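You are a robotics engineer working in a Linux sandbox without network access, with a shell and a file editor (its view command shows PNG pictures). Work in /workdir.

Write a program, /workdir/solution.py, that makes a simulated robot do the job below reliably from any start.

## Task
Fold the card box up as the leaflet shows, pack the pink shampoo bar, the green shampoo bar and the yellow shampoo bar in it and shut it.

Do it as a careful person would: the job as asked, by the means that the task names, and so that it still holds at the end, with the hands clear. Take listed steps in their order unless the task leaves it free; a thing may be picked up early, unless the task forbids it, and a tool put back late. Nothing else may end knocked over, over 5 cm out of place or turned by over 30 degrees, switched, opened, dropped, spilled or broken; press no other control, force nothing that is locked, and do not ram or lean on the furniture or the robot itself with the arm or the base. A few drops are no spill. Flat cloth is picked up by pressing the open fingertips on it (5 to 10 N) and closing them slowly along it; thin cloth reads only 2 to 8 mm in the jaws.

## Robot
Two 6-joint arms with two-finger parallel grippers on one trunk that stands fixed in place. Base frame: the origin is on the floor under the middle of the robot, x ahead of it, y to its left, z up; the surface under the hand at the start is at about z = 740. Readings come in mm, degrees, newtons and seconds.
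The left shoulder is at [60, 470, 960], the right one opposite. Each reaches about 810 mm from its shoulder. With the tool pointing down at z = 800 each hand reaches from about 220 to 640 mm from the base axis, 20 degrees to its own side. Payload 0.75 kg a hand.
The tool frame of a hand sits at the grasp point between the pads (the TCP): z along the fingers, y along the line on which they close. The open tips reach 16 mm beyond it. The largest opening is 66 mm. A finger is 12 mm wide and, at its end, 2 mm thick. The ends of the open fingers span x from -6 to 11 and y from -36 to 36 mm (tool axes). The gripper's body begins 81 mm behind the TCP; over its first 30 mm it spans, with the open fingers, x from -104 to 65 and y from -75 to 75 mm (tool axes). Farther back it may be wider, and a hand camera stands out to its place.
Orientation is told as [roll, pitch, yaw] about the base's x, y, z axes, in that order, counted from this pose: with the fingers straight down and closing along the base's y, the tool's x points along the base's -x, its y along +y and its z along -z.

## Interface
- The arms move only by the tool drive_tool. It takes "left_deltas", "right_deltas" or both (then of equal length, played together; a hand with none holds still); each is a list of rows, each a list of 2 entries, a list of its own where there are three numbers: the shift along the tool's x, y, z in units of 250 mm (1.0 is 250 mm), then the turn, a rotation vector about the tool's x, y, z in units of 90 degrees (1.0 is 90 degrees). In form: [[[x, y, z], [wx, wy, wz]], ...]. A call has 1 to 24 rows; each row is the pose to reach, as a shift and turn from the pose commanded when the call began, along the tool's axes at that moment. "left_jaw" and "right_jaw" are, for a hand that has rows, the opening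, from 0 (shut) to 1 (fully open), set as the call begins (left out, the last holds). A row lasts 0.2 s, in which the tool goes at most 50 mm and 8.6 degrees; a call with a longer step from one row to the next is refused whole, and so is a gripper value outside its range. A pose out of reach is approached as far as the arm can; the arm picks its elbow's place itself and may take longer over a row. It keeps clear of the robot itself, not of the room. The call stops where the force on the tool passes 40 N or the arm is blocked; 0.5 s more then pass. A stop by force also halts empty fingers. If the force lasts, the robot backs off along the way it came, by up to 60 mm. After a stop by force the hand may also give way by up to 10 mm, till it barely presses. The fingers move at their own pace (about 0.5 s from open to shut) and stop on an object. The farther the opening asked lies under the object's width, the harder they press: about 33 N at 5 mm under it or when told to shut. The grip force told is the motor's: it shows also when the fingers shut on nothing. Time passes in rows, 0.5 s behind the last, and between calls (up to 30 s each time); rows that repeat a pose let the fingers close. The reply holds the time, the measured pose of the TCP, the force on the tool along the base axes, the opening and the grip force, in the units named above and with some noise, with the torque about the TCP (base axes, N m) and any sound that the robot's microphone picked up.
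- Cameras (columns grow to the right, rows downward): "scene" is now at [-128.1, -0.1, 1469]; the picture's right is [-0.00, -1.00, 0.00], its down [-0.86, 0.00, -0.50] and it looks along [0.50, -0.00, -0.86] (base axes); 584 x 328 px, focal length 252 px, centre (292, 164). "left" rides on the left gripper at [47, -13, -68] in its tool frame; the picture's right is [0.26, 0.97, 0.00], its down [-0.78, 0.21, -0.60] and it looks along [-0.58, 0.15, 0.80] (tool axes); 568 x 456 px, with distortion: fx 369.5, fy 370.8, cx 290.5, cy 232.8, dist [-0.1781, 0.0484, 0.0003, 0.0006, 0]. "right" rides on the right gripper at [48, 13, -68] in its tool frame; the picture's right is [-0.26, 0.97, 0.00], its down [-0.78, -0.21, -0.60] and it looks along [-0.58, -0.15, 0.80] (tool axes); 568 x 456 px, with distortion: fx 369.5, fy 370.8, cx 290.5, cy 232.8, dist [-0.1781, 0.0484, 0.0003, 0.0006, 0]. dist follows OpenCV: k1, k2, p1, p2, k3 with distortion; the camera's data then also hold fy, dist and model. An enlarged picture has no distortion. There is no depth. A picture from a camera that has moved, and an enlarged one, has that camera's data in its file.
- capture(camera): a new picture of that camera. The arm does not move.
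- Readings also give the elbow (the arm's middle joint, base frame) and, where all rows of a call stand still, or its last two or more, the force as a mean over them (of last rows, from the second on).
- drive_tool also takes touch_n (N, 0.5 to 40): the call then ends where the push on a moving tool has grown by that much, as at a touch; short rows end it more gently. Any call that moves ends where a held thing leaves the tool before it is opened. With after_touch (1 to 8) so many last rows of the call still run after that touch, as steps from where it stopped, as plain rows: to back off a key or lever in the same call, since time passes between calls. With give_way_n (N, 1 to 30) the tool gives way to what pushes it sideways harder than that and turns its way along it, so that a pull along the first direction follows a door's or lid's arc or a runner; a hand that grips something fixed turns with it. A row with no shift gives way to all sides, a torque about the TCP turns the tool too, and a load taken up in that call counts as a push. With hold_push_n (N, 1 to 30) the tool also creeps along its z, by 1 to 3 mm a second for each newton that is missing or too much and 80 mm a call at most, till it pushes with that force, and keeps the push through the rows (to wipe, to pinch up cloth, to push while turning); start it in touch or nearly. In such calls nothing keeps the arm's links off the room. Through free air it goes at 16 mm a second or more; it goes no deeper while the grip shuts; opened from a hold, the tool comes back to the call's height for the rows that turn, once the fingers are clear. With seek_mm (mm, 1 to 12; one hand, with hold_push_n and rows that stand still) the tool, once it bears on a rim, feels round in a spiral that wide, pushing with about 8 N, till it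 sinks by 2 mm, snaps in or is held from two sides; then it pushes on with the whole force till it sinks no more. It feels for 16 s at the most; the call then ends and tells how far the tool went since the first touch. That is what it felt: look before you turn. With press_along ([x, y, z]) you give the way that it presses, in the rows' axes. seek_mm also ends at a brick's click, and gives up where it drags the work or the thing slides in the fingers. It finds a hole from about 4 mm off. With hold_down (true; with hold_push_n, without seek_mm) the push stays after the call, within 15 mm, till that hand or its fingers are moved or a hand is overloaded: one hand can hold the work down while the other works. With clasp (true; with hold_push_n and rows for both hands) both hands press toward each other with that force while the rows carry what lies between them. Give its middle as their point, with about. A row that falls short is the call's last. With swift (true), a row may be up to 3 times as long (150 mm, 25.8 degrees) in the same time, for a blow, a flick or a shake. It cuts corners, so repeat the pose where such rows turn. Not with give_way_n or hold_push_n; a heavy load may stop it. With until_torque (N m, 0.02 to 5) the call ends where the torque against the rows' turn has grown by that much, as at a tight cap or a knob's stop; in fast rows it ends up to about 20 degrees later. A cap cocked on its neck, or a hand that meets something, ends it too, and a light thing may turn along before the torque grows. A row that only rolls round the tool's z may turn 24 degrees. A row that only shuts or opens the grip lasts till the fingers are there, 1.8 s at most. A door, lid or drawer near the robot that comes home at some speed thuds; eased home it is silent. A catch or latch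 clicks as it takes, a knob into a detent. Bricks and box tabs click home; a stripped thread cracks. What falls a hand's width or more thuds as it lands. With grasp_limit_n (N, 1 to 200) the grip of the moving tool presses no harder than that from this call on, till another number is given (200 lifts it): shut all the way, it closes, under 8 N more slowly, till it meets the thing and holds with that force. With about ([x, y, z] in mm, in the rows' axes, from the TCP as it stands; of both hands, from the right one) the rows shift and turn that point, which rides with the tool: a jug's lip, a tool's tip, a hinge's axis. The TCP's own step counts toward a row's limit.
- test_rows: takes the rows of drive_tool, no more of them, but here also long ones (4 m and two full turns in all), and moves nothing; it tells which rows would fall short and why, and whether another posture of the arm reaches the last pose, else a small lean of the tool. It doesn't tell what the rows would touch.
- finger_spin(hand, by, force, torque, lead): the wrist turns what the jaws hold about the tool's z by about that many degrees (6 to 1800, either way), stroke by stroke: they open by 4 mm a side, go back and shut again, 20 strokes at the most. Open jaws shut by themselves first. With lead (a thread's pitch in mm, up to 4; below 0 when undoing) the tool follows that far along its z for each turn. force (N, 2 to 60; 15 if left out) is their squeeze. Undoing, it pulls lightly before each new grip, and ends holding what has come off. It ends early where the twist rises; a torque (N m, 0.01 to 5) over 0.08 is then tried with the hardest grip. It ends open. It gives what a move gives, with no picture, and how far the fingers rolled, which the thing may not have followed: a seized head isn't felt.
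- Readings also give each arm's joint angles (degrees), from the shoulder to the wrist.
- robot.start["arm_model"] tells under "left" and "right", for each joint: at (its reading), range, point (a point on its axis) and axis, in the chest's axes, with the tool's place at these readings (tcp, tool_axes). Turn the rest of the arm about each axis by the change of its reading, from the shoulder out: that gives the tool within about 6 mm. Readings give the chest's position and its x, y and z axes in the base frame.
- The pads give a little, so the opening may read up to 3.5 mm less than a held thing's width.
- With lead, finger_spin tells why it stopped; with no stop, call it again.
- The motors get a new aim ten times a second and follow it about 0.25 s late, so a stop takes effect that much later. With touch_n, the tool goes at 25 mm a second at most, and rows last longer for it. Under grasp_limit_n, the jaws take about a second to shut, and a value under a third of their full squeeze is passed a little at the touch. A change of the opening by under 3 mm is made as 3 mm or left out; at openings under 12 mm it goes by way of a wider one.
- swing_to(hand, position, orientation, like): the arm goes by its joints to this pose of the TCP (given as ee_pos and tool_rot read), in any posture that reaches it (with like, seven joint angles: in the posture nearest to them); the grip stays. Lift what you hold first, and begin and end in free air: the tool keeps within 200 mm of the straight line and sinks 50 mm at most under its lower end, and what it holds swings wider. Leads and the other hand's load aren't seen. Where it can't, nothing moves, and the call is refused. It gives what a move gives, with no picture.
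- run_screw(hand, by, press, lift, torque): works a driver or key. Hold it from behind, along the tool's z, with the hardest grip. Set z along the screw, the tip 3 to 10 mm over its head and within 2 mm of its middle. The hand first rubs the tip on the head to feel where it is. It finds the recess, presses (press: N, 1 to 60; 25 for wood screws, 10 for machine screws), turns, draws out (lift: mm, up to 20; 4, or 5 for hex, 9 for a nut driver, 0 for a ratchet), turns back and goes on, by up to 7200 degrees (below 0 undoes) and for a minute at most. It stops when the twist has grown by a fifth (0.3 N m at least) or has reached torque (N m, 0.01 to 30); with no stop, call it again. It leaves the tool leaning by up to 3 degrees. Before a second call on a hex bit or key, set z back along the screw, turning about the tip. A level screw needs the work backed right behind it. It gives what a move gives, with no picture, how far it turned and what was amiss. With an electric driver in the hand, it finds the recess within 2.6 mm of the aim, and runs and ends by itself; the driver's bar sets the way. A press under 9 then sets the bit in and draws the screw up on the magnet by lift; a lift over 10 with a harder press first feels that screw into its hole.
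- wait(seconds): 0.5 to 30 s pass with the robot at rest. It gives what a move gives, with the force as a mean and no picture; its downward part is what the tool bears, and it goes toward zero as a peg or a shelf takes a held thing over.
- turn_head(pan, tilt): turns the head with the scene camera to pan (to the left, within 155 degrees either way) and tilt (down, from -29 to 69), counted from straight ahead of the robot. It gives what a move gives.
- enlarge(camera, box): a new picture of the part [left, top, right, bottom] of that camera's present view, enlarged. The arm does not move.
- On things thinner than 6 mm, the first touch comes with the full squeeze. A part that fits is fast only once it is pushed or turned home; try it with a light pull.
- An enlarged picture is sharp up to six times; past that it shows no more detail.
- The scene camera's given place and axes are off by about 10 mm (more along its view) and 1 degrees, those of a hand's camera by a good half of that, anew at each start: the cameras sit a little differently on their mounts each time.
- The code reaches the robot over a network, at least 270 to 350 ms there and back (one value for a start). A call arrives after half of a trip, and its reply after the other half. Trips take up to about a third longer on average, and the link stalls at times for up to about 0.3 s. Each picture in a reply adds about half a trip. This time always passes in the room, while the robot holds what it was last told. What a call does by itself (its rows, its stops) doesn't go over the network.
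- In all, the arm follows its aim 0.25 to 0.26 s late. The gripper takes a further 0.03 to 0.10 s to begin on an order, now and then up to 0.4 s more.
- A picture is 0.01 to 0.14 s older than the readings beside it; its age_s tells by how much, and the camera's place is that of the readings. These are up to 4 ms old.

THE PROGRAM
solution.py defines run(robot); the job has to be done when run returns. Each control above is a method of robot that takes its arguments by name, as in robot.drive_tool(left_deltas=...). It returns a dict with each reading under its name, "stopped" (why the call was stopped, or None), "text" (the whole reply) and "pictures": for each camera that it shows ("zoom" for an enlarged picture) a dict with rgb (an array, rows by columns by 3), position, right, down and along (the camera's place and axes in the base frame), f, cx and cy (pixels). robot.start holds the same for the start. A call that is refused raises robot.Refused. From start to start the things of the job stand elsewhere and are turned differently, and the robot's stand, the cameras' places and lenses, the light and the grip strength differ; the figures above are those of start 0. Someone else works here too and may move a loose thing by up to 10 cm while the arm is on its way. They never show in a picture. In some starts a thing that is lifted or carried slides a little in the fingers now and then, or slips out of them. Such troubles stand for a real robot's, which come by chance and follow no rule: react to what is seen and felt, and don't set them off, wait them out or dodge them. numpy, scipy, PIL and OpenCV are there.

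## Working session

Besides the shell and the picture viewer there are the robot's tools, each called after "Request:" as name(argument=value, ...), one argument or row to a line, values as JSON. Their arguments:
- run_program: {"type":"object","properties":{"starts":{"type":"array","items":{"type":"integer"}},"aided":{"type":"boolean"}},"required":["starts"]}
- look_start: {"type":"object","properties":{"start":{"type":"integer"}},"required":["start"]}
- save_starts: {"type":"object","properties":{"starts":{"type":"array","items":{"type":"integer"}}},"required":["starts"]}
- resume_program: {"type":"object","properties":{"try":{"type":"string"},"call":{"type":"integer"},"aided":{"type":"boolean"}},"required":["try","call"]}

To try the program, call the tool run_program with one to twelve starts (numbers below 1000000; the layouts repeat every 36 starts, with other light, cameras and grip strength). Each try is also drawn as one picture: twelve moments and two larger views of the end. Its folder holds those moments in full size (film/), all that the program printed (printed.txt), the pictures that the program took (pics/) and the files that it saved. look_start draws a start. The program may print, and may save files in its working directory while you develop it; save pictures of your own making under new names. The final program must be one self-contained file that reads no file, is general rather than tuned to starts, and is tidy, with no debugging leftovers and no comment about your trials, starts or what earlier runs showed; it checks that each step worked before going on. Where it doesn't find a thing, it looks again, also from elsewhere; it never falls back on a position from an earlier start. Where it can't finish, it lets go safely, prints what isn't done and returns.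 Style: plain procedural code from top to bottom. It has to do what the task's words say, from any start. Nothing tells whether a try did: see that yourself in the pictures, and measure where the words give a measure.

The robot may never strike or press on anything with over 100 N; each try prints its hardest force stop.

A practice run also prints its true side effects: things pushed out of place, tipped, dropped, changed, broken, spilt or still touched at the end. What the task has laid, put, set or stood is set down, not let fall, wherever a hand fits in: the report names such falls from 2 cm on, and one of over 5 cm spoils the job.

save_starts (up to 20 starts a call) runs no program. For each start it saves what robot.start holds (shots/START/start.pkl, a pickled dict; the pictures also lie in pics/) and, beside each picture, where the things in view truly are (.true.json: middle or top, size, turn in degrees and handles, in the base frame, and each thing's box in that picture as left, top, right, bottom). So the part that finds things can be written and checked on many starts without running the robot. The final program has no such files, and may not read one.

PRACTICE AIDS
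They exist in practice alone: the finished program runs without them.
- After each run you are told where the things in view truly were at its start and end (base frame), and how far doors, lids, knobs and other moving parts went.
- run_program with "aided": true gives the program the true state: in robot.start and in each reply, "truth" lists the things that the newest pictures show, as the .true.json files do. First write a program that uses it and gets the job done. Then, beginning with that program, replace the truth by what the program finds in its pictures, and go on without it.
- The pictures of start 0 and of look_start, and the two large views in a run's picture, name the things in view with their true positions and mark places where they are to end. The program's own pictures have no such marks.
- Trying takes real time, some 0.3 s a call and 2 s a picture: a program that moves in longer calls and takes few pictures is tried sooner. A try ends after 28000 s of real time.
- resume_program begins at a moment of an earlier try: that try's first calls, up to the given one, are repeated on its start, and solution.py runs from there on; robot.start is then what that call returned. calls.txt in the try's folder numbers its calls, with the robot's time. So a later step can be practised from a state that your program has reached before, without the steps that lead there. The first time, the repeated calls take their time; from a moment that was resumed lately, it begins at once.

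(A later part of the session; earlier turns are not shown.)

```bash
cd /workdir && ls && wc -l src/*.py && cat build.py && cat src/1_arm.py
```

```text
build.py
cal.pkl
dev
geo.py
lay.py
m.png
mont.py
pics
res.py
runs
shots
solution.py
src
start0
t.py
t10.py
t11.py
t2.py
t3.py
t4.py
t5.py
t6.py
t7.py
t8.py
t9.py
top.py
vt.py
  305 src/1_arm.py
  325 src/2_sight.py
  217 src/3_look.py
  336 src/4_fold.py
  230 src/5_front.py
  180 src/6_pack.py
   96 src/7_run.py
   34 src/dev.py
   13 src/x1.py
 1736 total
import sys,glob
# build.py            -> final program;  build.py dev [files...] -> with dev hooks and experiment files
s=''.join(open(f).read() for f in sorted(glob.glob('src/[0-9]_*.py')))
for f in sys.argv[1:]: s+=open('src/%s.py'%f).read()
open('solution.py','w').write(s); compile(s,'solution.py','exec'); print(s.count('\n'),'lines')
"""Fold the card box as its leaflet shows, pack the three shampoo bars in it and shut it.

Lengths are in mm, angles in degrees and forces in newtons.  A pose is (position, rotation matrix).
The box frame lies in the middle of the base on the table: u runs along the front wall, v toward
the lid and z up.
"""
import itertools
import warnings
from types import SimpleNamespace

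import cv2
import numpy as np
from scipy.optimize import least_squares
from scipy.spatial.transform import Rotation


class Trouble(Exception):
    """A step did not go as planned."""


# ---------------------------------------------------------------- vectors and rotations

UP = np.array([0., 0., 1.])
DOWN = np.diag([-1., 1., -1.])
HALF_TURN = np.diag([-1., -1., 1.])
TABLE = 740.


def vec(*values):
    return np.array(values, float)


def unit(v):
    return np.asarray(v, float) / np.linalg.norm(v)


def sin(a):
    return np.sin(np.radians(a))


def cos(a):
    return np.cos(np.radians(a))


def heading(d):
    return np.degrees(np.arctan2(d[1], d[0]))


def wrap(a):
    return (a + 180) % 360 - 180


def rot(w):
    """Matrix of a rotation vector."""
    return cv2.Rodrigues(np.radians(np.asarray(w, float)))[0]


def rotvec(R):
    return np.degrees(Rotation.from_matrix(R).as_rotvec())


def axes(z, y):
    """Tool axes with the fingers along z, closing as nearly along y as can be."""
    z = unit(z)
    y = unit(y - z * (y @ z))
    return np.column_stack([np.cross(y, z), y, z])


def between(a, b, step, turn):
    """Evenly spaced poses that lead from a to b."""
    w = rotvec(b[1] @ a[1].T)
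    n = int(np.ceil(max(np.linalg.norm(b[0] - a[0]) / step, np.linalg.norm(w) / turn, 1e-6)))
    return [(a[0] + (b[0] - a[0]) * k / n, rot(w * k / n) @ a[1]) for k in range(1, n + 1)]


# ---------------------------------------------------------------- arm model

HANDS = ('left', 'right')
SIGN = {'left': 1, 'right': -1}
SHOULDER = {hand: vec(60, 470 * SIGN[hand], 960) for hand in HANDS}
JOINT_LOW = vec(-175, -104, 2, -175, -105, -175)
JOINT_HIGH = vec(175, 70, 178, 175, 126, 175)
FRICTION = vec(.22, .75, .55, .25, .22, .3)
STIFFNESS = vec(80, 200, 240, 55, 110, 20)
LAST_LINK = np.array([[0, 0, 1.], [0, 1, 0], [-1, 0, 0]])
TIP = 16.
OPEN = 66.


def forward(hand, q):
    """Pose of the TCP, and a point on each joint's axis with its direction."""
    s = SIGN[hand]
    joint_axes = np.array([[0, 0, -s], [0, 1, 0], [0, 1, 0], [-s, 0, 0], [0, 1, 0], [-s, 0, 0]])
    links = [SHOULDER[hand], (0, 0, 0), (59.55, 0, 300), (0, 0, 0), (300, 0, 0), (0, 0, 0)]
    p, R, points, directions = np.zeros(3), np.eye(3), [], []
    for link, axis, angle in zip(links, joint_axes, q - vec(0, 0, 90, 0, 0, 0)):
        p = p + R @ link
        points.append(p)
        directions.append(R @ axis)
        R = R @ rot(axis * angle)
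    return p + R[:, 0] * 199.7, R @ LAST_LINK, np.array(points), np.array(directions)


def inverse(hand, p, R):
    """Joint angles with the wrist bent down, or None where the arm is too short."""
    s = SIGN[hand]
    wrist = p - R[:, 2] * 199.7 - SHOULDER[hand]
    upper, d = np.hypot(59.55, 300), np.linalg.norm(wrist)
    if not 60 < d < upper + 299.5:
        return None
    swing, rise = heading(wrist), np.degrees(np.arcsin(wrist[2] / d))
    high = rise + np.degrees(np.arccos((upper ** 2 + d * d - 9e4) / (2 * upper * d)))
    low = rise - np.degrees(np.arccos((9e4 + d * d - upper ** 2) / (600 * d)))
    rest = (rot(UP * swing) @ rot((0, -low, 0))).T @ R @ LAST_LINK.T
    a, b, c = Rotation.from_matrix(rest).as_euler('XYX', degrees=True)
    return vec(-s * swing, 78.773 - high, 11.227 + high - low, -s * a, b, -s * c)


def nearest_joints(hand, p, R, q):
    """Joint angles for a pose, found from a posture close to it."""
    for _ in range(25):
        at, facing, points, directions = forward(hand, q)
        error = np.r_[p - at, 200 * np.radians(rotvec(R @ facing.T))]
        if np.abs(error).max() < .02:
            break
        J = np.vstack([np.cross(directions, at - points).T, 200 * directions.T])
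        q = q + np.degrees(np.linalg.solve(J.T @ J + 25 * np.eye(6), J.T @ error))
    return q


def leeway(hand, p, R):
    """Degrees left to the nearest joint limit; below zero where the pose is out of reach."""
    q = inverse(hand, p, R)
    return -99. if q is None else min((q - JOINT_LOW).min(), (JOINT_HIGH - q).min())


def comfortable(hand, p, R):
    """Whether a pose is well within reach, with the gripper clear of the robot's own plate."""
    q = inverse(hand, p, R)
    body = p + np.array([(0, 75, -96), (0, -75, -96), (65, 0, -81), (-65, 0, -81)]) @ R.T
    return (q is not None and np.all((q > JOINT_LOW + 3)[:5] & (q < JOINT_HIGH - 3)[:5])
            and np.all((body[:, 0] > 188) | (body[:, 2] > 880)))


def lead(hand, q, way, push):
    """How far the soft joints' command must lead them: for weight, friction and a push of the tips."""
    p, R, points, directions = forward(hand, q)

    def torque(at, force):
        return np.cross(directions, (at - points) / 1000) @ force

    elbow, wrist, gripper = (torque(at, -9.81 * UP) for at in (points[2], points[4], p - R @ (15, 0, 110)))
    sag = (vec(0, .144, 0, 0, 0, 0) * elbow + vec(0, .072, .09, 0, 0, 0) * wrist
           + vec(0, .104, .13, .585, .052, 0) * gripper)
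    return FRICTION * way - sag + np.degrees(torque(p + TIP * R[:, 2], push) / STIFFNESS)


# ---------------------------------------------------------------- readings and motion

rig = SimpleNamespace(robot=None, reading={}, clicks=0, scene=None, scene_pose=None)
arms = {hand: SimpleNamespace(offset=np.zeros(6), mount=np.zeros(6), sent=None, aim=None, q=None,
                              way=np.zeros(6)) for hand in HANDS}
NO_PUSH = np.zeros(3)


def call(control, **arguments):
    """Use one of the robot's controls and keep what it reads."""
    try:
        reply = getattr(rig.robot, control)(**arguments)
    except rig.robot.Refused as refusal:
        raise Trouble(f'{control} was refused: {refusal}') from None
    rig.reading.update(reply)
    rig.clicks += sum(line.count('click') for line in reply['text'].splitlines() if 'heard' in line)
    return reply


def read_pose(hand):
    turned = Rotation.from_euler('xyz', rig.reading[hand + '_tool_rot'], degrees=True)
    return vec(*rig.reading[hand + '_ee_pos']), turned.as_matrix() @ DOWN


def read_joints(hand):
    return nearest_joints(hand, *read_pose(hand), np.delete(rig.reading[hand + '_joint angles'], 2))


def pose(hand):
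    """Where the TCP truly is, after calibration."""
    return forward(hand, read_joints(hand) + arms[hand].offset)[:2]


def width(hand):
    return rig.reading[hand + '_width']


def fingertip(hand, side=0):
    p, R = pose(hand)
    return p + R @ (0, side * width(hand) / 2, TIP)


def tips_at(point, R, side=0, opening=0):
    """The pose that puts one fingertip (side 1 or -1), or the middle between both, on a point."""
    return point - R @ (0, side * opening / 2, TIP), R


def restart(hand, sent):
    """Go on from where the hand is now."""
    arm = arms[hand]
    arm.sent, arm.aim, arm.q, arm.way = sent, pose(hand), read_joints(hand) + arm.offset, np.zeros(6)


def settle(hand):
    """Send a known pose, since rows count from the last one sent.  Only for a hand in free air."""
    p, R = read_pose(hand)
    p = p + 15 * UP
    angles = Rotation.from_matrix(R @ DOWN).as_euler('xyz', degrees=True)
    call('swing_to', hand=hand, position=p.tolist(), orientation=angles.tolist())
    restart(hand, (p, R))


def plan_rows(hand, path, push, step, turn, still):
    """The commands that lead the true TCP along a path, each with the state that it leaves."""
    arm = arms[hand]
    sent, aim, q, way, rows = arm.sent, arm.aim, arm.q, arm.way, []
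    for point in path:
        for aim in between(aim, point, step, turn):
            if leeway(hand, *aim) <= 0:
                raise Trouble(f'the {hand} hand does not reach {aim[0].round()}')
            goal = inverse(hand, *aim)
            if goal[4] < 12 or abs(goal[3] - q[3]) > 60:
                goal = nearest_joints(hand, *aim, q)
            way = way / 2 if still else np.clip(way + (goal - q) * 4, -1, 1)
            q = goal
            ahead = lead(hand, q, way, point[2] if len(point) > 2 else push)
            for sent in between(sent, forward(hand, q - arm.offset + ahead), 48, 8.4):
                rows.append((sent, aim, q, way))
    return rows


def drive(hand, path, jaw=None, push=NO_PUSH, hold=0, step=30, turn=6, still=False, **options):
    """Move through poses; a third entry of a pose, or push, is the force that the tips exert."""
    arm = arms[hand]
    rows = plan_rows(hand, path, push, step, turn, still)
    rows += rows[-1:] * hold
    if jaw is not None:
        options[hand + '_jaw'] = float(np.clip(jaw / OPEN, 0, 1))
    while rows:
        p, R = arm.sent
        options[hand + '_deltas'] = [[((sent[0] - p) @ R / 250).tolist(), (rotvec(R.T @ sent[1]) / 90).tolist()]
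                                     for sent, *_ in rows[:24]]
        reply = call('drive_tool', **options)
        stopped = reply['stopped'] or next((key for key in reply if 'out of reach' in key), None)
        if not stopped:
            arm.sent, arm.aim, arm.q, arm.way = rows[:24][-1]
            rows = rows[24:]
        elif 'left the tool' in stopped:
            # Sprung card that eases in the jaws ends a call as a lost load would; the path goes on.
            done = max(1, int(stopped.split('row ')[1].split()[0]) - 1)
            last, (p, R) = rows[done - 1], read_pose(hand)
            arm.sent = (p + 2 * UP, R)
            rows = [(sent, *last[1:]) for sent in between(arm.sent, last[0], 48, 8.4)] + rows[done:]
        else:
            restart(hand, read_pose(hand))
            raise Trouble(f'the {hand} hand was stopped: {stopped}')


def go(hand, goal, **options):
    drive(hand, [goal], **options)


def grip(hand, opening, rows=3, **options):
    go(hand, arms[hand].aim, jaw=opening, hold=rows - 1, **options)


def rise(hand, by):
    go(hand, (pose(hand)[0] + by * UP, arms[hand].aim[1]))


def press(hand, goal, force):
    """Land on something and build the push up gently."""
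    p, R = goal
    ramp = [(p, R, -UP * f) for f in np.linspace(0, force, 6)[1:]]
    drive(hand, [(p + 1.5 * UP, R)] + ramp, hold=1, still=True)


def travel(hand, goal, **options):
    """A long move by the joints that never sinks under its lower end."""
    if leeway(hand, *goal) <= 0:
        raise Trouble(f'the {hand} hand does not reach {goal[0].round()}')
    start, end = arms[hand].q, inverse(hand, *goal)
    poses = [forward(hand, q)[:2] for q in np.linspace(start, end, int(np.abs(end - start).max() / 3) + 2)]
    floor = min(poses[0][0][2], goal[0][2])
    poses = [(vec(p[0], p[1], max(p[2], floor)), R) for p, R in poses]
    path = poses[:1]
    for here, ahead in zip(poses[1:], poses[2:]):
        if len(between(path[-1], ahead, 38, 7.2)) > 1:
            path.append(here)
    drive(hand, path[1:] + poses[-1:], step=40, turn=7.5, **options)


def park(hand):
    """Wait high in front of the shoulder, clear of the other hand and of the head's view."""
    p, R = arms[hand].aim
    if p[2] < TABLE + 150:
        travel(hand, forward(hand, arms[hand].q - vec(0, 14, 0, 0, 0, 0))[:2])
    travel(hand, (SHOULDER[hand] + (250, 0, 70), DOWN), jaw=OPEN, grasp_limit_n=200)
```

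```bash
cd /workdir && cat src/2_sight.py
```

```text
# ---------------------------------------------------------------- the box as hinged panels

CARD = 3.


def mirrored(half):
    return [(-u, v) for u, v in half] + half[::-1]


def list_panels():
    """Each panel's parent, a point on its crease, its outward direction and its flat outline."""
    tabbed = [(93, -123.4), (91, -165.1), (70.5, -165.1), (69, -168.2), (37, -168.2), (35.5, -165.1)]
    panels = {
        'base': (None, (0, 0), (0, 0), mirrored([(96.5, 71.5), (96.5, -71.5)])),
        'front': ('base', (0, -71.5), (0, -1), mirrored([(98, -71.5), (98, -116.6)])),
        'top': ('front', (0, -116.6), (0, -1), mirrored([(94, -116.6), (94, -123.4)])),
        'inner': ('top', (0, -123.4), (0, -1), mirrored(tabbed)),
        'back': ('base', (0, 71.5), (0, 1), mirrored([(96.5, 116.6), (96.5, 71.5)])),
        'lid': ('back', (0, 116.6), (0, 1), mirrored([(92.3, 249.6), (92.3, 116.6)])),
        'flap': ('lid', (0, 249.6), (0, 1), mirrored([(75.4, 286.3), (86.5, 249.6)]))}
    wing = [(92.3, 123.5), (101, 124.5), (112, 133.5), (121.5, 146), (128, 164), (128, 229.6), (92.3, 242.6)]
    front_ear = [(99.3, -68.2), (99.3, -126), (129.3, -126), (139.8, -106.5), (139.8, -68.2)]
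    back_ear = [(139.8, 68.2), (139.8, 100), (129.3, 120.6), (99.3, 120.6), (99.3, 68.2)]
    side = [(96.5, -68.2), (141.5, -68.2), (141.5, 68.2), (96.5, 68.2)]
    for s in (1, -1):
        for name, parent, at, out, outline in (
                ('side', 'base', (96.5, 0), (s, 0), side),
                ('wing', 'lid', (92.3, 190), (s, 0), wing),
                ('front ear', ('side', s), (120, -68.2), (0, -1), front_ear),
                ('back ear', ('side', s), (120, 68.2), (0, 1), back_ear)):
            panels[name, s] = (parent, (s * at[0], at[1]), out, [(s * u, v) for u, v in outline[::s]])
    return {name: (parent, vec(*at, CARD / 2), vec(*out, 0), np.array(outline, float))
            for name, (parent, at, out, outline) in panels.items()}


PANELS = list_panels()
NAMES = list(PANELS)
CUT, CREASE, SLOT = range(3)


def list_marks():
    """Points along all cut edges, creases and slots: place, direction, kind and panel."""
    lines = [(vec(38 * s, -64), vec(68 * s, -64), SLOT, 0) for s in (1, -1)]
    for k, (name, (_, _, _, outline)) in enumerate(PANELS.items()):
        for a, b in zip(outline, np.roll(outline, -1, 0)):
            hinges = [other for other, (parent, at, out, _) in PANELS.items() if name in (other, parent)
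                      and parent and max(abs((end - at[:2]) @ out[:2]) for end in (a, b)) < .1]
            if hinges in ([], [name]) and np.linalg.norm(b - a) > 12:
                lines.append((a, b, CREASE if hinges else CUT, k))
    marks = []
    for a, b, kind, k in lines:
        length = np.linalg.norm(b - a)
        for x in np.linspace(4.5, length - 4.5, int(length / 6)):
            marks.append((*(a + unit(b - a) * x), CARD / 2, *unit(b - a), 0, kind, k))
    marks = np.array(marks)
    return SimpleNamespace(at=marks[:, :3], along=marks[:, 3:6], kind=marks[:, 6], panel=marks[:, 7].astype(int))


def draw_blank():
    """A map of the flat blank, one cell to the mm, that holds each panel's number."""
    cells = np.full((600, 600), -1, np.int32)
    for k, (_, _, _, outline) in enumerate(PANELS.values()):
        cv2.fillPoly(cells, [np.int32((outline + 300) * 16)], k, shift=4)
    return cells


MARKS = list_marks()
BLANK = draw_blank()
box = SimpleNamespace(p=np.zeros(3), yaw=0., angle=dict.fromkeys(NAMES, 0.))


def on_box(u, v, z):
    return box.p + rot(UP * box.yaw) @ (u, v, z)


def along_box(u, v, z=0):
    return rot(UP * box.yaw) @ (u, v, z)


def folded(angle):
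    """The rotation and shift that take each panel from the flat blank to its place."""
    turns, shifts = [np.eye(3)], [np.zeros(3)]
    for name, (parent, at, out, _) in list(PANELS.items())[1:]:
        k, R = NAMES.index(parent), rot(vec(out[1], -out[0], 0) * angle[name])
        turns.append(turns[k] @ R)
        shifts.append(shifts[k] + turns[k] @ (at - R @ at))
    return np.array(turns), np.array(shifts)


def placed(frames, panel, points):
    return np.einsum('nij,nj->ni', frames[0][panel], points) + frames[1][panel]


def borne_by(names):
    """Which marks lie on these panels or on panels that hang on them."""
    moved = set(names)
    for name, (parent, *_) in PANELS.items():
        if parent in moved:
            moved.add(name)
    return np.isin(MARKS.panel, [NAMES.index(name) for name in moved])


def crossings(frames, eye, points, panel):
    """Whether another panel lies before each point as seen from the eye, and whether one lies behind."""
    before, behind = np.zeros(len(points), bool), np.zeros(len(points), bool)
    for k, (R, shift) in enumerate(zip(*frames)):
        start, ray = (eye - shift) @ R, (points - eye) @ R
        for face in (0, CARD):
            s = (face - start[2]) / np.where(np.abs(ray[:, 2]) < 1e-6, 1e-6, ray[:, 2])
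            cell = np.clip(start[:2] + s[:, None] * ray[:, :2] + 300.5, 0, 599).astype(int)
            hit = (BLANK[cell[:, 1], cell[:, 0]] == k) & (panel != k) & (s > 0)
            before |= hit & (s < 1)
            behind |= hit & (s >= 1)
    return before, behind


# ---------------------------------------------------------------- finding the box in a picture

def camera_of(picture):
    """The pose of the camera as it is told."""
    u, _, v = np.linalg.svd(np.column_stack([picture[key] for key in ('right', 'down', 'along')]))
    return vec(*picture['position']), u @ v


def project(picture, camera, points):
    d = (points - camera[0]) @ camera[1]
    depth = np.maximum(d[..., 2], 1)
    x, y = d[..., 0] / depth, d[..., 1] / depth
    r2 = x * x + y * y
    k1, k2, p1, p2, k3 = picture.get('dist', np.zeros(5))
    scale = 1 + r2 * (k1 + r2 * (k2 + r2 * k3))
    x, y = x * scale + 2 * p1 * x * y + p2 * (r2 + 2 * x * x), y * scale + p1 * (r2 + 2 * y * y) + 2 * p2 * x * y
    pixels = np.stack([picture['f'] * x + picture['cx'], picture.get('fy', picture['f']) * y + picture['cy']], -1)
    return np.where((r2 < 2.5)[..., None], pixels, -1e4)


def sample(image, pixels):
    flat = np.float32(pixels).reshape(len(pixels), -1, 2)
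    values = cv2.remap(image, flat[..., 0], flat[..., 1], cv2.INTER_LINEAR, borderValue=(0, 0, 0, 0))
    return values.reshape(*pixels.shape[:-1], -1)


def rays_of(picture, pixels):
    """The directions, in the camera's axes, in which these pixels look."""
    K = np.array([[picture['f'], 0, picture['cx']], [0, picture.get('fy', picture['f']), picture['cy']], [0, 0, 1]])
    flat = cv2.undistortPoints(np.float64(pixels).reshape(-1, 1, 2), K, vec(*picture.get('dist', np.zeros(5))))
    return np.dstack([flat, np.ones(len(flat))[:, None]]).reshape(*np.shape(pixels)[:-1], 3)


def meets(camera, rays, solid):
    """Which rays meet a convex solid, given as rows (a, b, c, d) for a x + b y + c z <= d."""
    solid = np.array(solid, float)
    closing = rays @ (solid[:, :3] @ camera[1]).T + 1e-9
    distance = (solid[:, 3] - solid[:, :3] @ camera[0]) / closing
    return np.where(closing < 0, distance, 0).max(-1).clip(0) < np.where(closing > 0, distance, 1e9).min(-1)


def prepare(picture, solids):
    """Add layers to a picture: lightness, brownness, where the robot does not hide things, and hue
    relative to the table.  solids are known parts of the robot, each with the camera's pose in its frame."""
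    colour = np.log(cv2.GaussianBlur(np.float32(picture['rgb']), (0, 0), .7) + 4)
    light, warm = colour.mean(2), colour[..., 0] - colour[..., 2]
    bright = np.percentile(light, 80)
    grey = cv2.GaussianBlur(warm, (0, 0), 2) < .62 * np.median(warm[light > bright - .3])
    black = np.uint8((light < bright - .75) & grey | (light < bright - 1.45))
    black = cv2.morphologyEx(black, cv2.MORPH_OPEN, np.ones((11, 11)))
    rows, columns = light.shape
    rays = rays_of(picture, np.dstack(np.meshgrid(np.arange(1.5, columns, 4), np.arange(1.5, rows, 4))))
    for camera, solid in solids:
        black |= cv2.resize(np.uint8(meets(camera, rays, solid)), (columns, rows))
    clear = 1 - cv2.dilate(black, np.ones((7, 7)))
    hue = -np.diff(colour, axis=2)
    hue -= np.median(hue[light > np.percentile(light, 65)], axis=0)
    return {**picture, 'layers': np.dstack([light, warm - .3 * light, np.float32(clear)]), 'hue': hue}


def in_box_frame(camera, p, yaw):
    R = rot(UP * yaw)
    return (camera[0] - p) @ R, R.T @ camera[1]


def visible_marks(picture, eye, angle, chosen):
    """How the chosen marks should look from a camera in the box frame; hidden ones are left out."""
    frames = folded(angle)
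    index = np.flatnonzero(chosen)
    panel, kind = MARKS.panel[index], MARKS.kind[index]
    point = placed(frames, panel, MARKS.at[index])
    along, face = np.einsum('nij,nj->ni', frames[0][panel], MARKS.along[index]), frames[0][panel, :, 2]
    out, view = np.cross(along, face), eye[0] - point
    bend = np.abs([angle[NAMES[k]] for k in panel])
    rounded = (kind == CREASE) & (bend > 25)
    aside = np.cross(along, view)
    aside *= (np.sign((aside * out).sum(1)) / np.linalg.norm(aside, axis=1))[:, None]
    out = np.where(rounded[:, None], aside, out)
    edge_shows = (kind == CUT) & ((out * view).sum(1) > 0)
    face_side = np.sign((face * view).sum(1))
    lift = np.where(edge_shows | rounded | (kind == SLOT), 0, face_side * CARD / 2)
    point = point + face * lift[:, None] + out * rounded[:, None] * CARD / 2
    pixel = project(picture, eye, point)
    step, step_out, step_face = (project(picture, eye, point + d) - pixel for d in (along, out, face))
    normal = step[:, ::-1] * (1, -1) / (np.linalg.norm(step, axis=1, keepdims=True) + 1e-9)
    normal *= np.where((step_out * normal).sum(1) < 0, -1, 1)[:, None]
    scale = (step_out * normal).sum(1)
    edge = (kind == CUT) | rounded
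    band = np.where(edge, edge_shows * CARD * np.abs((step_face * normal).sum(1)), 3 * scale)
    hidden, _ = crossings(frames, eye[0], point + np.where(edge[:, None], out, face), panel)
    outlined = edge & (scale > .3) & ~np.logical_or(*crossings(frames, eye[0], point + 4 * out, panel))
    keep = (~hidden & (pixel > 4).all(1) & (pixel < vec(*picture['rgb'].shape[1::-1]) - 5).all(1)
            & (np.linalg.norm(step, axis=1) > .25)
            & np.where(edge, (band > 1) | outlined, (band > 1) & (bend < 12) & (face_side > 0)))
    fields = dict(index=index, panel=panel, edge=edge, point=point, pixel=pixel, step=step, normal=normal, band=band,
                  open=outlined, flat_point=MARKS.at[index] + lift[:, None] * UP)
    return SimpleNamespace(**{name: values[keep] for name, values in fields.items()})


def evidence(picture, marks, reach):
    """How much each mark looks as it should, at each pixel up to reach across it; nan where hidden."""
    across = marks.band[:, None] * vec(-.5, -.2, .2, .5) + vec(-1.5, 0, 0, 1.5)
    across = np.arange(-reach, reach + 1)[None, :, None] + across[:, None, :]
    pixels = (marks.pixel[:, None, None, None] + across[..., None, None] * marks.normal[:, None, None, None]
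              + np.linspace(-3, 3, 5)[:, None] * marks.step[:, None, None, None])
    light, brown, clear = np.moveaxis(sample(picture['layers'], pixels).mean(3), -1, 0)
    dark_line = np.minimum(light[..., 0], light[..., 3]) - light[..., 1:3].mean(-1)
    line_weight = np.where(marks.edge, np.clip(marks.band - .5, 0, 1) / .2, 1 / .06)
    colour_step = (brown[..., 0] - brown[..., 3]) / .12
    value = dark_line * line_weight[:, None] + np.minimum(colour_step, 2) * marks.open[:, None]
    return np.where(clear.min(-1) > .99, value, np.nan)


def search(picture, camera, reach, yaws, skip=(), cell=2.):
    """The best place of the box near its last one, by sliding its marks over a view from above."""
    n, r = int((340 + reach) / cell), int(reach / cell)
    y, x = np.mgrid[-n:n + 1, -n:n + 1] * cell
    pixels = project(picture, camera, box.p + np.dstack([x, y, np.full_like(x, CARD / 2)]))
    light, brown, clear = cv2.split(picture['layers'])
    lines = cv2.morphologyEx(light, cv2.MORPH_BLACKHAT, np.ones((9, 9)))
    lines, brown, clear = cv2.split(sample(cv2.GaussianBlur(np.dstack([lines, brown, clear]), (0, 0), 1.2), pixels))
    clear = cv2.erode(np.float32(clear > .99), np.ones((5, 5)))
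    slope = np.dstack(np.gradient(cv2.GaussianBlur(brown, (0, 0), 1))[::-1])
    slope = cv2.GaussianBlur(slope * (clear / (np.linalg.norm(slope, axis=2) + .015))[..., None], (0, 0), 1)
    lines = clear * lines / (lines + .15)
    lines = 2 * (cv2.GaussianBlur(lines, (0, 0), 1) - cv2.GaussianBlur(lines, (0, 0), 5))
    wide = dict(f=1e3, cx=2e3, cy=2e3, rgb=np.empty((4000, 4000, 0)))
    best = (-np.inf,)
    for yaw in yaws:
        eye, R = in_box_frame(camera, box.p, yaw), rot(UP * yaw)
        marks = visible_marks(wide, eye, box.angle, ~borne_by(skip))
        rays = [np.c_[(marks.pixel + d - 2e3) / 1e3, np.ones(len(marks.pixel))] @ (R @ eye[1]).T
                for d in (0, marks.step, marks.normal)]
        at, ahead, beside = ((R @ eye[0] + ray * (CARD / 2 - eye[0][2]) / np.minimum(ray[:, 2:], -.01))[:, :2]
                             for ray in rays)
        score = np.zeros((2 * r + 1, 2 * r + 1), np.float32)
        for (i, j), step, out, band, is_open in zip(np.int32(at / cell + n + .5), ahead - at, beside - at,
                                                    marks.band * marks.edge, marks.open):
            if r <= min(i, j) and max(i, j) <= 2 * n - r:
                window = np.s_[j - r:j + r + 1, i - r:i + r + 1]
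                normal = unit((step[1], -step[0]))
                if is_open:
                    score -= slope[window] @ np.float32(normal * np.sign(normal @ out))
                if band > 1:
                    score += lines[window]
        j, i = np.unravel_index(score.argmax(), score.shape)
        if score[j, i] > best[0]:
            best = (score[j, i], box.p + vec(i - r, j - r, 0) * cell, yaw)
    return best[1:]


def best_shape(picture, eye, angle, options):
    """Of several sets of angles, the one whose edges the picture bears out best."""
    chosen = borne_by(options[0])

    def support(shape):
        marks = visible_marks(picture, eye, {**angle, **shape}, chosen)
        if len(marks.index) == 0:
            return 0
        return np.nansum((np.clip(evidence(picture, marks, 1).max(1), 0, 1.5) - .4) * marks.edge)

    return max(options, key=support)


def refine(picture, camera, p, yaw, angle, spread, skip=(), reaches=(8, 5, 3, 3)):
    """Fit the model to the picture's edges.  spread tells how far the box (x, y, yaw), the camera
    (shift, turn) and each crease may be from the values given."""
    free = np.flatnonzero(spread)
    x = np.zeros(len(spread))

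    def state(x):
        moved = (camera[0] + x[3:6], rot(x[6:9]) @ camera[1])
        bent = {name: angle[name] + d for name, d in zip(NAMES, x[9:])}
        return in_box_frame(moved, p + vec(x[0], x[1], 0), yaw + x[2]), bent

    def across(x, marks):
        eye, bent = state(x)
        return (project(picture, eye, placed(folded(bent), marks.panel, marks.flat_point)) * marks.normal).sum(1)

    for reach in reaches:
        marks = visible_marks(picture, *state(x), ~borne_by(skip))
        if len(marks.index) < 15:
            return None
        value = evidence(picture, marks, reach)
        shown = ~np.isnan(value[:, reach - 1:reach + 2]).any(1)
        value = np.pad(value, ((0, 0), (1, 1)), constant_values=np.nan)
        peak = np.nan_to_num(value[:, 1:-1], nan=-9).argmax(1) + 1
        low, top, high = (value[np.arange(len(peak)), peak + d] for d in (-1, 0, 1))
        found = (top > .35) & (low + high < 2 * top)
        shift = np.where(found, peak - 1 - reach + (low - high) / (2 * (low + high) - 4 * top - 1e-9), 0)
        error = -shift
        here = across(x, marks)
        J = np.array([across(x + .05 * np.eye(len(x))[k], marks) - here for k in free]).T / .05
        for _ in range(6):
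            weight = found * np.where(marks.edge, 1, .5) / (1 + (error * 4 / reach) ** 2)
            information = J.T @ (J * weight[:, None]) + np.diag(spread[free] ** -2.)
            change = -np.linalg.solve(information, J.T @ (weight * error) + x[free] / spread[free] ** 2)
            x[free] += change
            error = error + J @ change
    doubt = np.zeros(len(x))
    doubt[free] = np.sqrt(np.diag(np.linalg.inv(information)))
    cut = shown & marks.edge
    matched = cut & found & (np.abs(error) < 1.2)
    return SimpleNamespace(p=p + vec(x[0], x[1], 0), yaw=yaw + x[2], angle=state(x)[1], eye=state(x)[0],
                           doubt=doubt, information=information, marks=marks, error=error,
                           shown=marks.index[cut], matched=marks.index[matched],
                           quality=matched.sum() / (cut.sum() + 8))
```

```bash
cd /workdir && cat src/3_look.py
```

```text
# ---------------------------------------------------------------- looking

LENS = {'left': (vec(47, -13, -68), unit((-.58, .15, .8))), 'right': (vec(48, 13, -68), unit((-.58, -.15, .8)))}
PLATE = [(1, 0, 0, 180), (0, 0, 1, 836), (0, 0, -1, -810)]
OUTLINE = np.array([(u, v, CARD) for *_, outline in PANELS.values() for u, v in outline])
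OUTLINE_PANEL = np.array([k for k, (*_, outline) in enumerate(PANELS.values()) for _ in outline])


def spread(place=(0, 0, 0), camera=(0, 0, 0, 0, 0, 0), creases=0):
    return np.r_[place, camera, 0, np.zeros(len(NAMES) - 1) + creases]


def corners(p, yaw):
    """All corners of the box as it is folded now, were it to stand at this place."""
    return p + placed(folded(box.angle), OUTLINE_PANEL, OUTLINE) @ rot(UP * yaw).T


def scene_picture(points, margin):
    """An enlarged picture from the head that shows these points and a margin round them."""
    around = [points + vec(x, y, 0) * margin for x in (-1, 1) for y in (-1, 1)]
    pixels = project(rig.scene, rig.scene_pose, np.vstack(around))
    size = vec(*rig.scene['rgb'].shape[1::-1])
    half = size / 2 * min(1, (np.ptp(pixels, axis=0) / size).max())
    middle = np.clip((pixels.min(0) + pixels.max(0)) / 2, half, size - half)
    reply = call('enlarge', camera='scene', box=[int(x) for x in np.r_[middle - half, middle + half]])
    return prepare(reply['pictures']['zoom'], [(rig.scene_pose, PLATE)])


def finger(side, opening):
    """A finger's wedge in the tool frame, a little enlarged."""
    return [(0, 0, 1, TIP + 1), (1, 0, .3, 11.5), (-1, 0, .3, 11.5),
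            (0, -side, -.1, -opening / 2), (0, side, .45, opening / 2 + 10.5)]


def hand_picture(hand):
    """A picture from a hand, with the joint readings and the camera's told place on the gripper."""
    picture = call('capture', camera=hand)['pictures'][hand]
    (p, R), (at, facing), arm = read_pose(hand), camera_of(picture), arms[hand]
    picture = {**picture, 'hand': hand, 'joints': read_joints(hand), 'mount': ((at - p) @ R, R.T @ facing)}
    mount = (picture['mount'][0] + arm.mount[:3], rot(arm.mount[3:]) @ picture['mount'][1])
    return prepare(picture, [(hand_camera(picture, arm.offset, arm.mount), PLATE)]
                   + [(mount, finger(side, width(hand))) for side in (1, -1)])


def hand_camera(picture, offset, mount):
    p, R = forward(picture['hand'], picture['joints'] + offset)[:2]
    at, facing = picture['mount']
    return p + R @ (at + mount[:3]), R @ rot(mount[3:]) @ facing


def view_of(hand, target, R, distance):
    """The pose from which the hand's camera looks straight at a target."""
    at, along = LENS[hand]
    return target - R @ (at + along * distance), R


def find_blank():
    """Find the flat blank anywhere before the robot, from the head alone."""
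    for pan, tilt in ((0, 58), (-15, 52), (15, 64)):
        call('turn_head', pan=pan, tilt=tilt)
        rig.scene = call('capture', camera='scene')['pictures']['scene']
        rig.scene_pose = camera_of(rig.scene)
        box.p = vec(380, -130, TABLE)
        picture = scene_picture(box.p + np.array([(0, 250, 0), (0, -300, 0)]), 260)
        box.p, box.yaw = search(picture, rig.scene_pose, 260, np.arange(0, 360, 3.), cell=4.)
        fit = blank_from_head((15, 15, 15, 1, 1, 1))
        if fit:
            return fit
    raise Trouble('the blank was not found')


def blank_from_head(camera_spread):
    picture = scene_picture(corners(box.p, box.yaw), 25)
    p, yaw = search(picture, rig.scene_pose, 24, box.yaw + np.arange(-4, 4.1))
    fit = refine(picture, rig.scene_pose, p, yaw, box.angle, spread((30, 30, 3), camera_spread))
    if fit and fit.quality > .55:
        box.p, box.yaw = fit.p, fit.yaw
        return fit
    return None


def calibration_views(hand, count=11):
    """Safe and well spread poses from which the hand's camera sees the blank."""
    chance, views = np.random.default_rng(0), []
    for _ in range(20000):
        target = on_box(chance.uniform(-80, 80), chance.uniform(-110, 200), 0)
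        tipped = rot(rot(UP * chance.uniform(0, 360)) @ (chance.uniform(0, 45), 0, 0))
        p, R = view_of(hand, target, tipped @ rot(UP * chance.uniform(0, 360)) @ DOWN, chance.uniform(190, 270))
        if (R @ LENS[hand][1])[2] < -.72 and p[2] > TABLE + 100 and 280 < p[0] < 480 and leeway(hand, p, R) > 10:
            q = inverse(hand, p, R)
            if q[2] > 25 and abs(q[3]) < 80 and q[4] > 25 and abs(q[5]) < 150:
                views.append((q[5], (p, R)))
        if len(views) == count:
            break
    return [view for _, view in sorted(views, key=lambda view: view[0])]


def sighting(picture, reach):
    """Where a hand's camera stood relative to the blank, and the weight of that measurement."""
    arm = arms[picture['hand']]
    camera = hand_camera(picture, arm.offset, arm.mount)
    p, yaw = search(picture, camera, reach, box.yaw + np.linspace(-1, 1, 11) * reach / 6)
    fit = refine(picture, in_box_frame(camera, p, yaw), np.zeros(3), 0, box.angle,
                 spread(camera=(30, 30, 30, 6, 6, 6)), reaches=(14, 10, 6, 4, 3, 3))
    if not fit or fit.quality < .55:
        return None
    doubt = np.linalg.inv(fit.information) + np.diag([.4, .4, .4, .01, .01, .01])
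    return picture, fit.eye, np.linalg.cholesky(np.linalg.inv(doubt)).T


def fit_arms(sightings):
    """The joint offsets, camera mounts and place of the blank that explain all sightings."""
    usual = np.r_[np.tile([3] * 6 + [5] * 3 + [.8] * 3, 2), 40, 40, 4]

    def misfit(x):
        errors = [x / usual]
        for picture, eye, weight in sightings:
            own = x[:24].reshape(2, 2, 6)[HANDS.index(picture['hand'])]
            at, facing = in_box_frame(hand_camera(picture, *own), box.p + vec(*x[24:26], 0), box.yaw + x[26])
            errors.append(weight @ np.r_[at - eye[0], rotvec(facing @ eye[1].T)])
        return np.concatenate(errors)

    x = np.zeros(27)
    for loss in ('soft_l1', 'cauchy'):
        x = least_squares(misfit, x, loss=loss, f_scale=2.5, x_scale=usual, max_nfev=25).x
    for hand, own in zip(HANDS, x[:24].reshape(2, 2, 6)):
        arms[hand].offset, arms[hand].mount = own
    errors = np.linalg.norm(misfit(x)[27:].reshape(-1, 6), axis=1)
    box.p, box.yaw = box.p + vec(*x[24:26], 0), box.yaw + x[26]
    return errors


def calibrate():
    """Measure both arms and all three cameras against the flat blank."""
    for _ in range(3):
        before = find_blank()
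        pictures = []
        for hand in HANDS:
            for view in calibration_views(hand):
                travel(hand, view, hold=1)
                pictures.append(hand_picture(hand))
            park(hand)
        after = blank_from_head((15, 15, 15, 1, 1, 1))
        if not after or np.linalg.norm(after.eye[1].T @ after.eye[0] - before.eye[1].T @ before.eye[0]) > 6:
            continue
        for reach in (60, 20):
            sightings = list(filter(None, (sighting(picture, reach) for picture in pictures)))
            errors = fit_arms(sightings)
        good = [picture['hand'] for (picture, _, _), error in zip(sightings, errors) if error < 8]
        for hand in HANDS:
            restart(hand, arms[hand].sent)
        if min(good.count(hand) for hand in HANDS) >= 6:
            R = rot(UP * box.yaw)
            rig.scene_pose = (box.p + R @ after.eye[0], R @ after.eye[1])
            return
    raise Trouble('the arms could not be measured against the blank')


def shapes(**ranges):
    """All combinations of some creases' angles."""
    return [dict(zip(ranges, angles)) for angles in itertools.product(*ranges.values())]


def sweep(name, low, high):
    return [{name: angle} for angle in np.arange(low, high + 1., 2)]


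def observe(picture, camera, camera_spread, reach, unsure):
    """Update the box from a picture, if it shows it well.  unsure lists, for each group of creases
    that may have turned far, the shapes to choose from."""
    doubted = [name for options in unsure for name in options[0]]
    p, yaw = search(picture, camera, reach, box.yaw + np.linspace(-1, 1, 2 * (reach // 10) + 5) * (4 + reach / 5),
                    doubted)
    fit = refine(picture, camera, p, yaw, box.angle, spread((8, 8, 3), camera_spread, 1.5), doubted)
    if not fit:
        return False
    angle = fit.angle
    for options in unsure:
        angle = {**angle, **best_shape(picture, fit.eye, angle, options)}
    fit = refine(picture, camera, fit.p, fit.yaw, angle, spread((8, 8, 3), camera_spread, 3), reaches=(4, 3, 3))
    if not fit or fit.quality < .5 or fit.doubt[:2].max() > 2:
        return False
    for options in unsure:
        own = borne_by(options[0])
        if own[fit.matched].sum() < max(4, .4 * own[fit.shown].sum()):
            return False
    box.p, box.yaw = fit.p, fit.yaw
    box.angle.update({name: fit.angle[name] for name, doubt in zip(NAMES, fit.doubt[9:])
                      if doubt < 1.5 or name in doubted})
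    return True


def look_from_head(*unsure):
    """Find the box with the head's camera, farther afield if it is not where it was."""
    for reach in (20, 130):
        picture = scene_picture(corners(box.p, box.yaw), reach)
        if observe(picture, rig.scene_pose, (.5, .5, .5, .02, .02, .02), reach, unsure):
            return
    raise Trouble('the box is not seen as it should be')


def look_from_hand(hand, target, R, *unsure):
    """Look closely at a place on the box, holding the tool much as for the work there."""
    for attempt in range(2):
        p = view_of(hand, on_box(*target), R, 190)[0]
        p[2] = max(p[2], TABLE + 105)
        inward = unit((SHOULDER[hand] - p) * (1, 1, 0))
        views = [(p + inward * back + (out, 0, 0), R) for back in (0, 30, 60) for out in (0, 40)]
        travel(hand, next((view for view in views if comfortable(hand, *view)), views[0]), jaw=OPEN, hold=1)
        picture = hand_picture(hand)
        camera = hand_camera(picture, arms[hand].offset, arms[hand].mount)
        if observe(picture, camera, (.01, .01, 1.5, .3, .3, .01), 20, unsure):
            return
        park(hand)
        look_from_head(*unsure)
```

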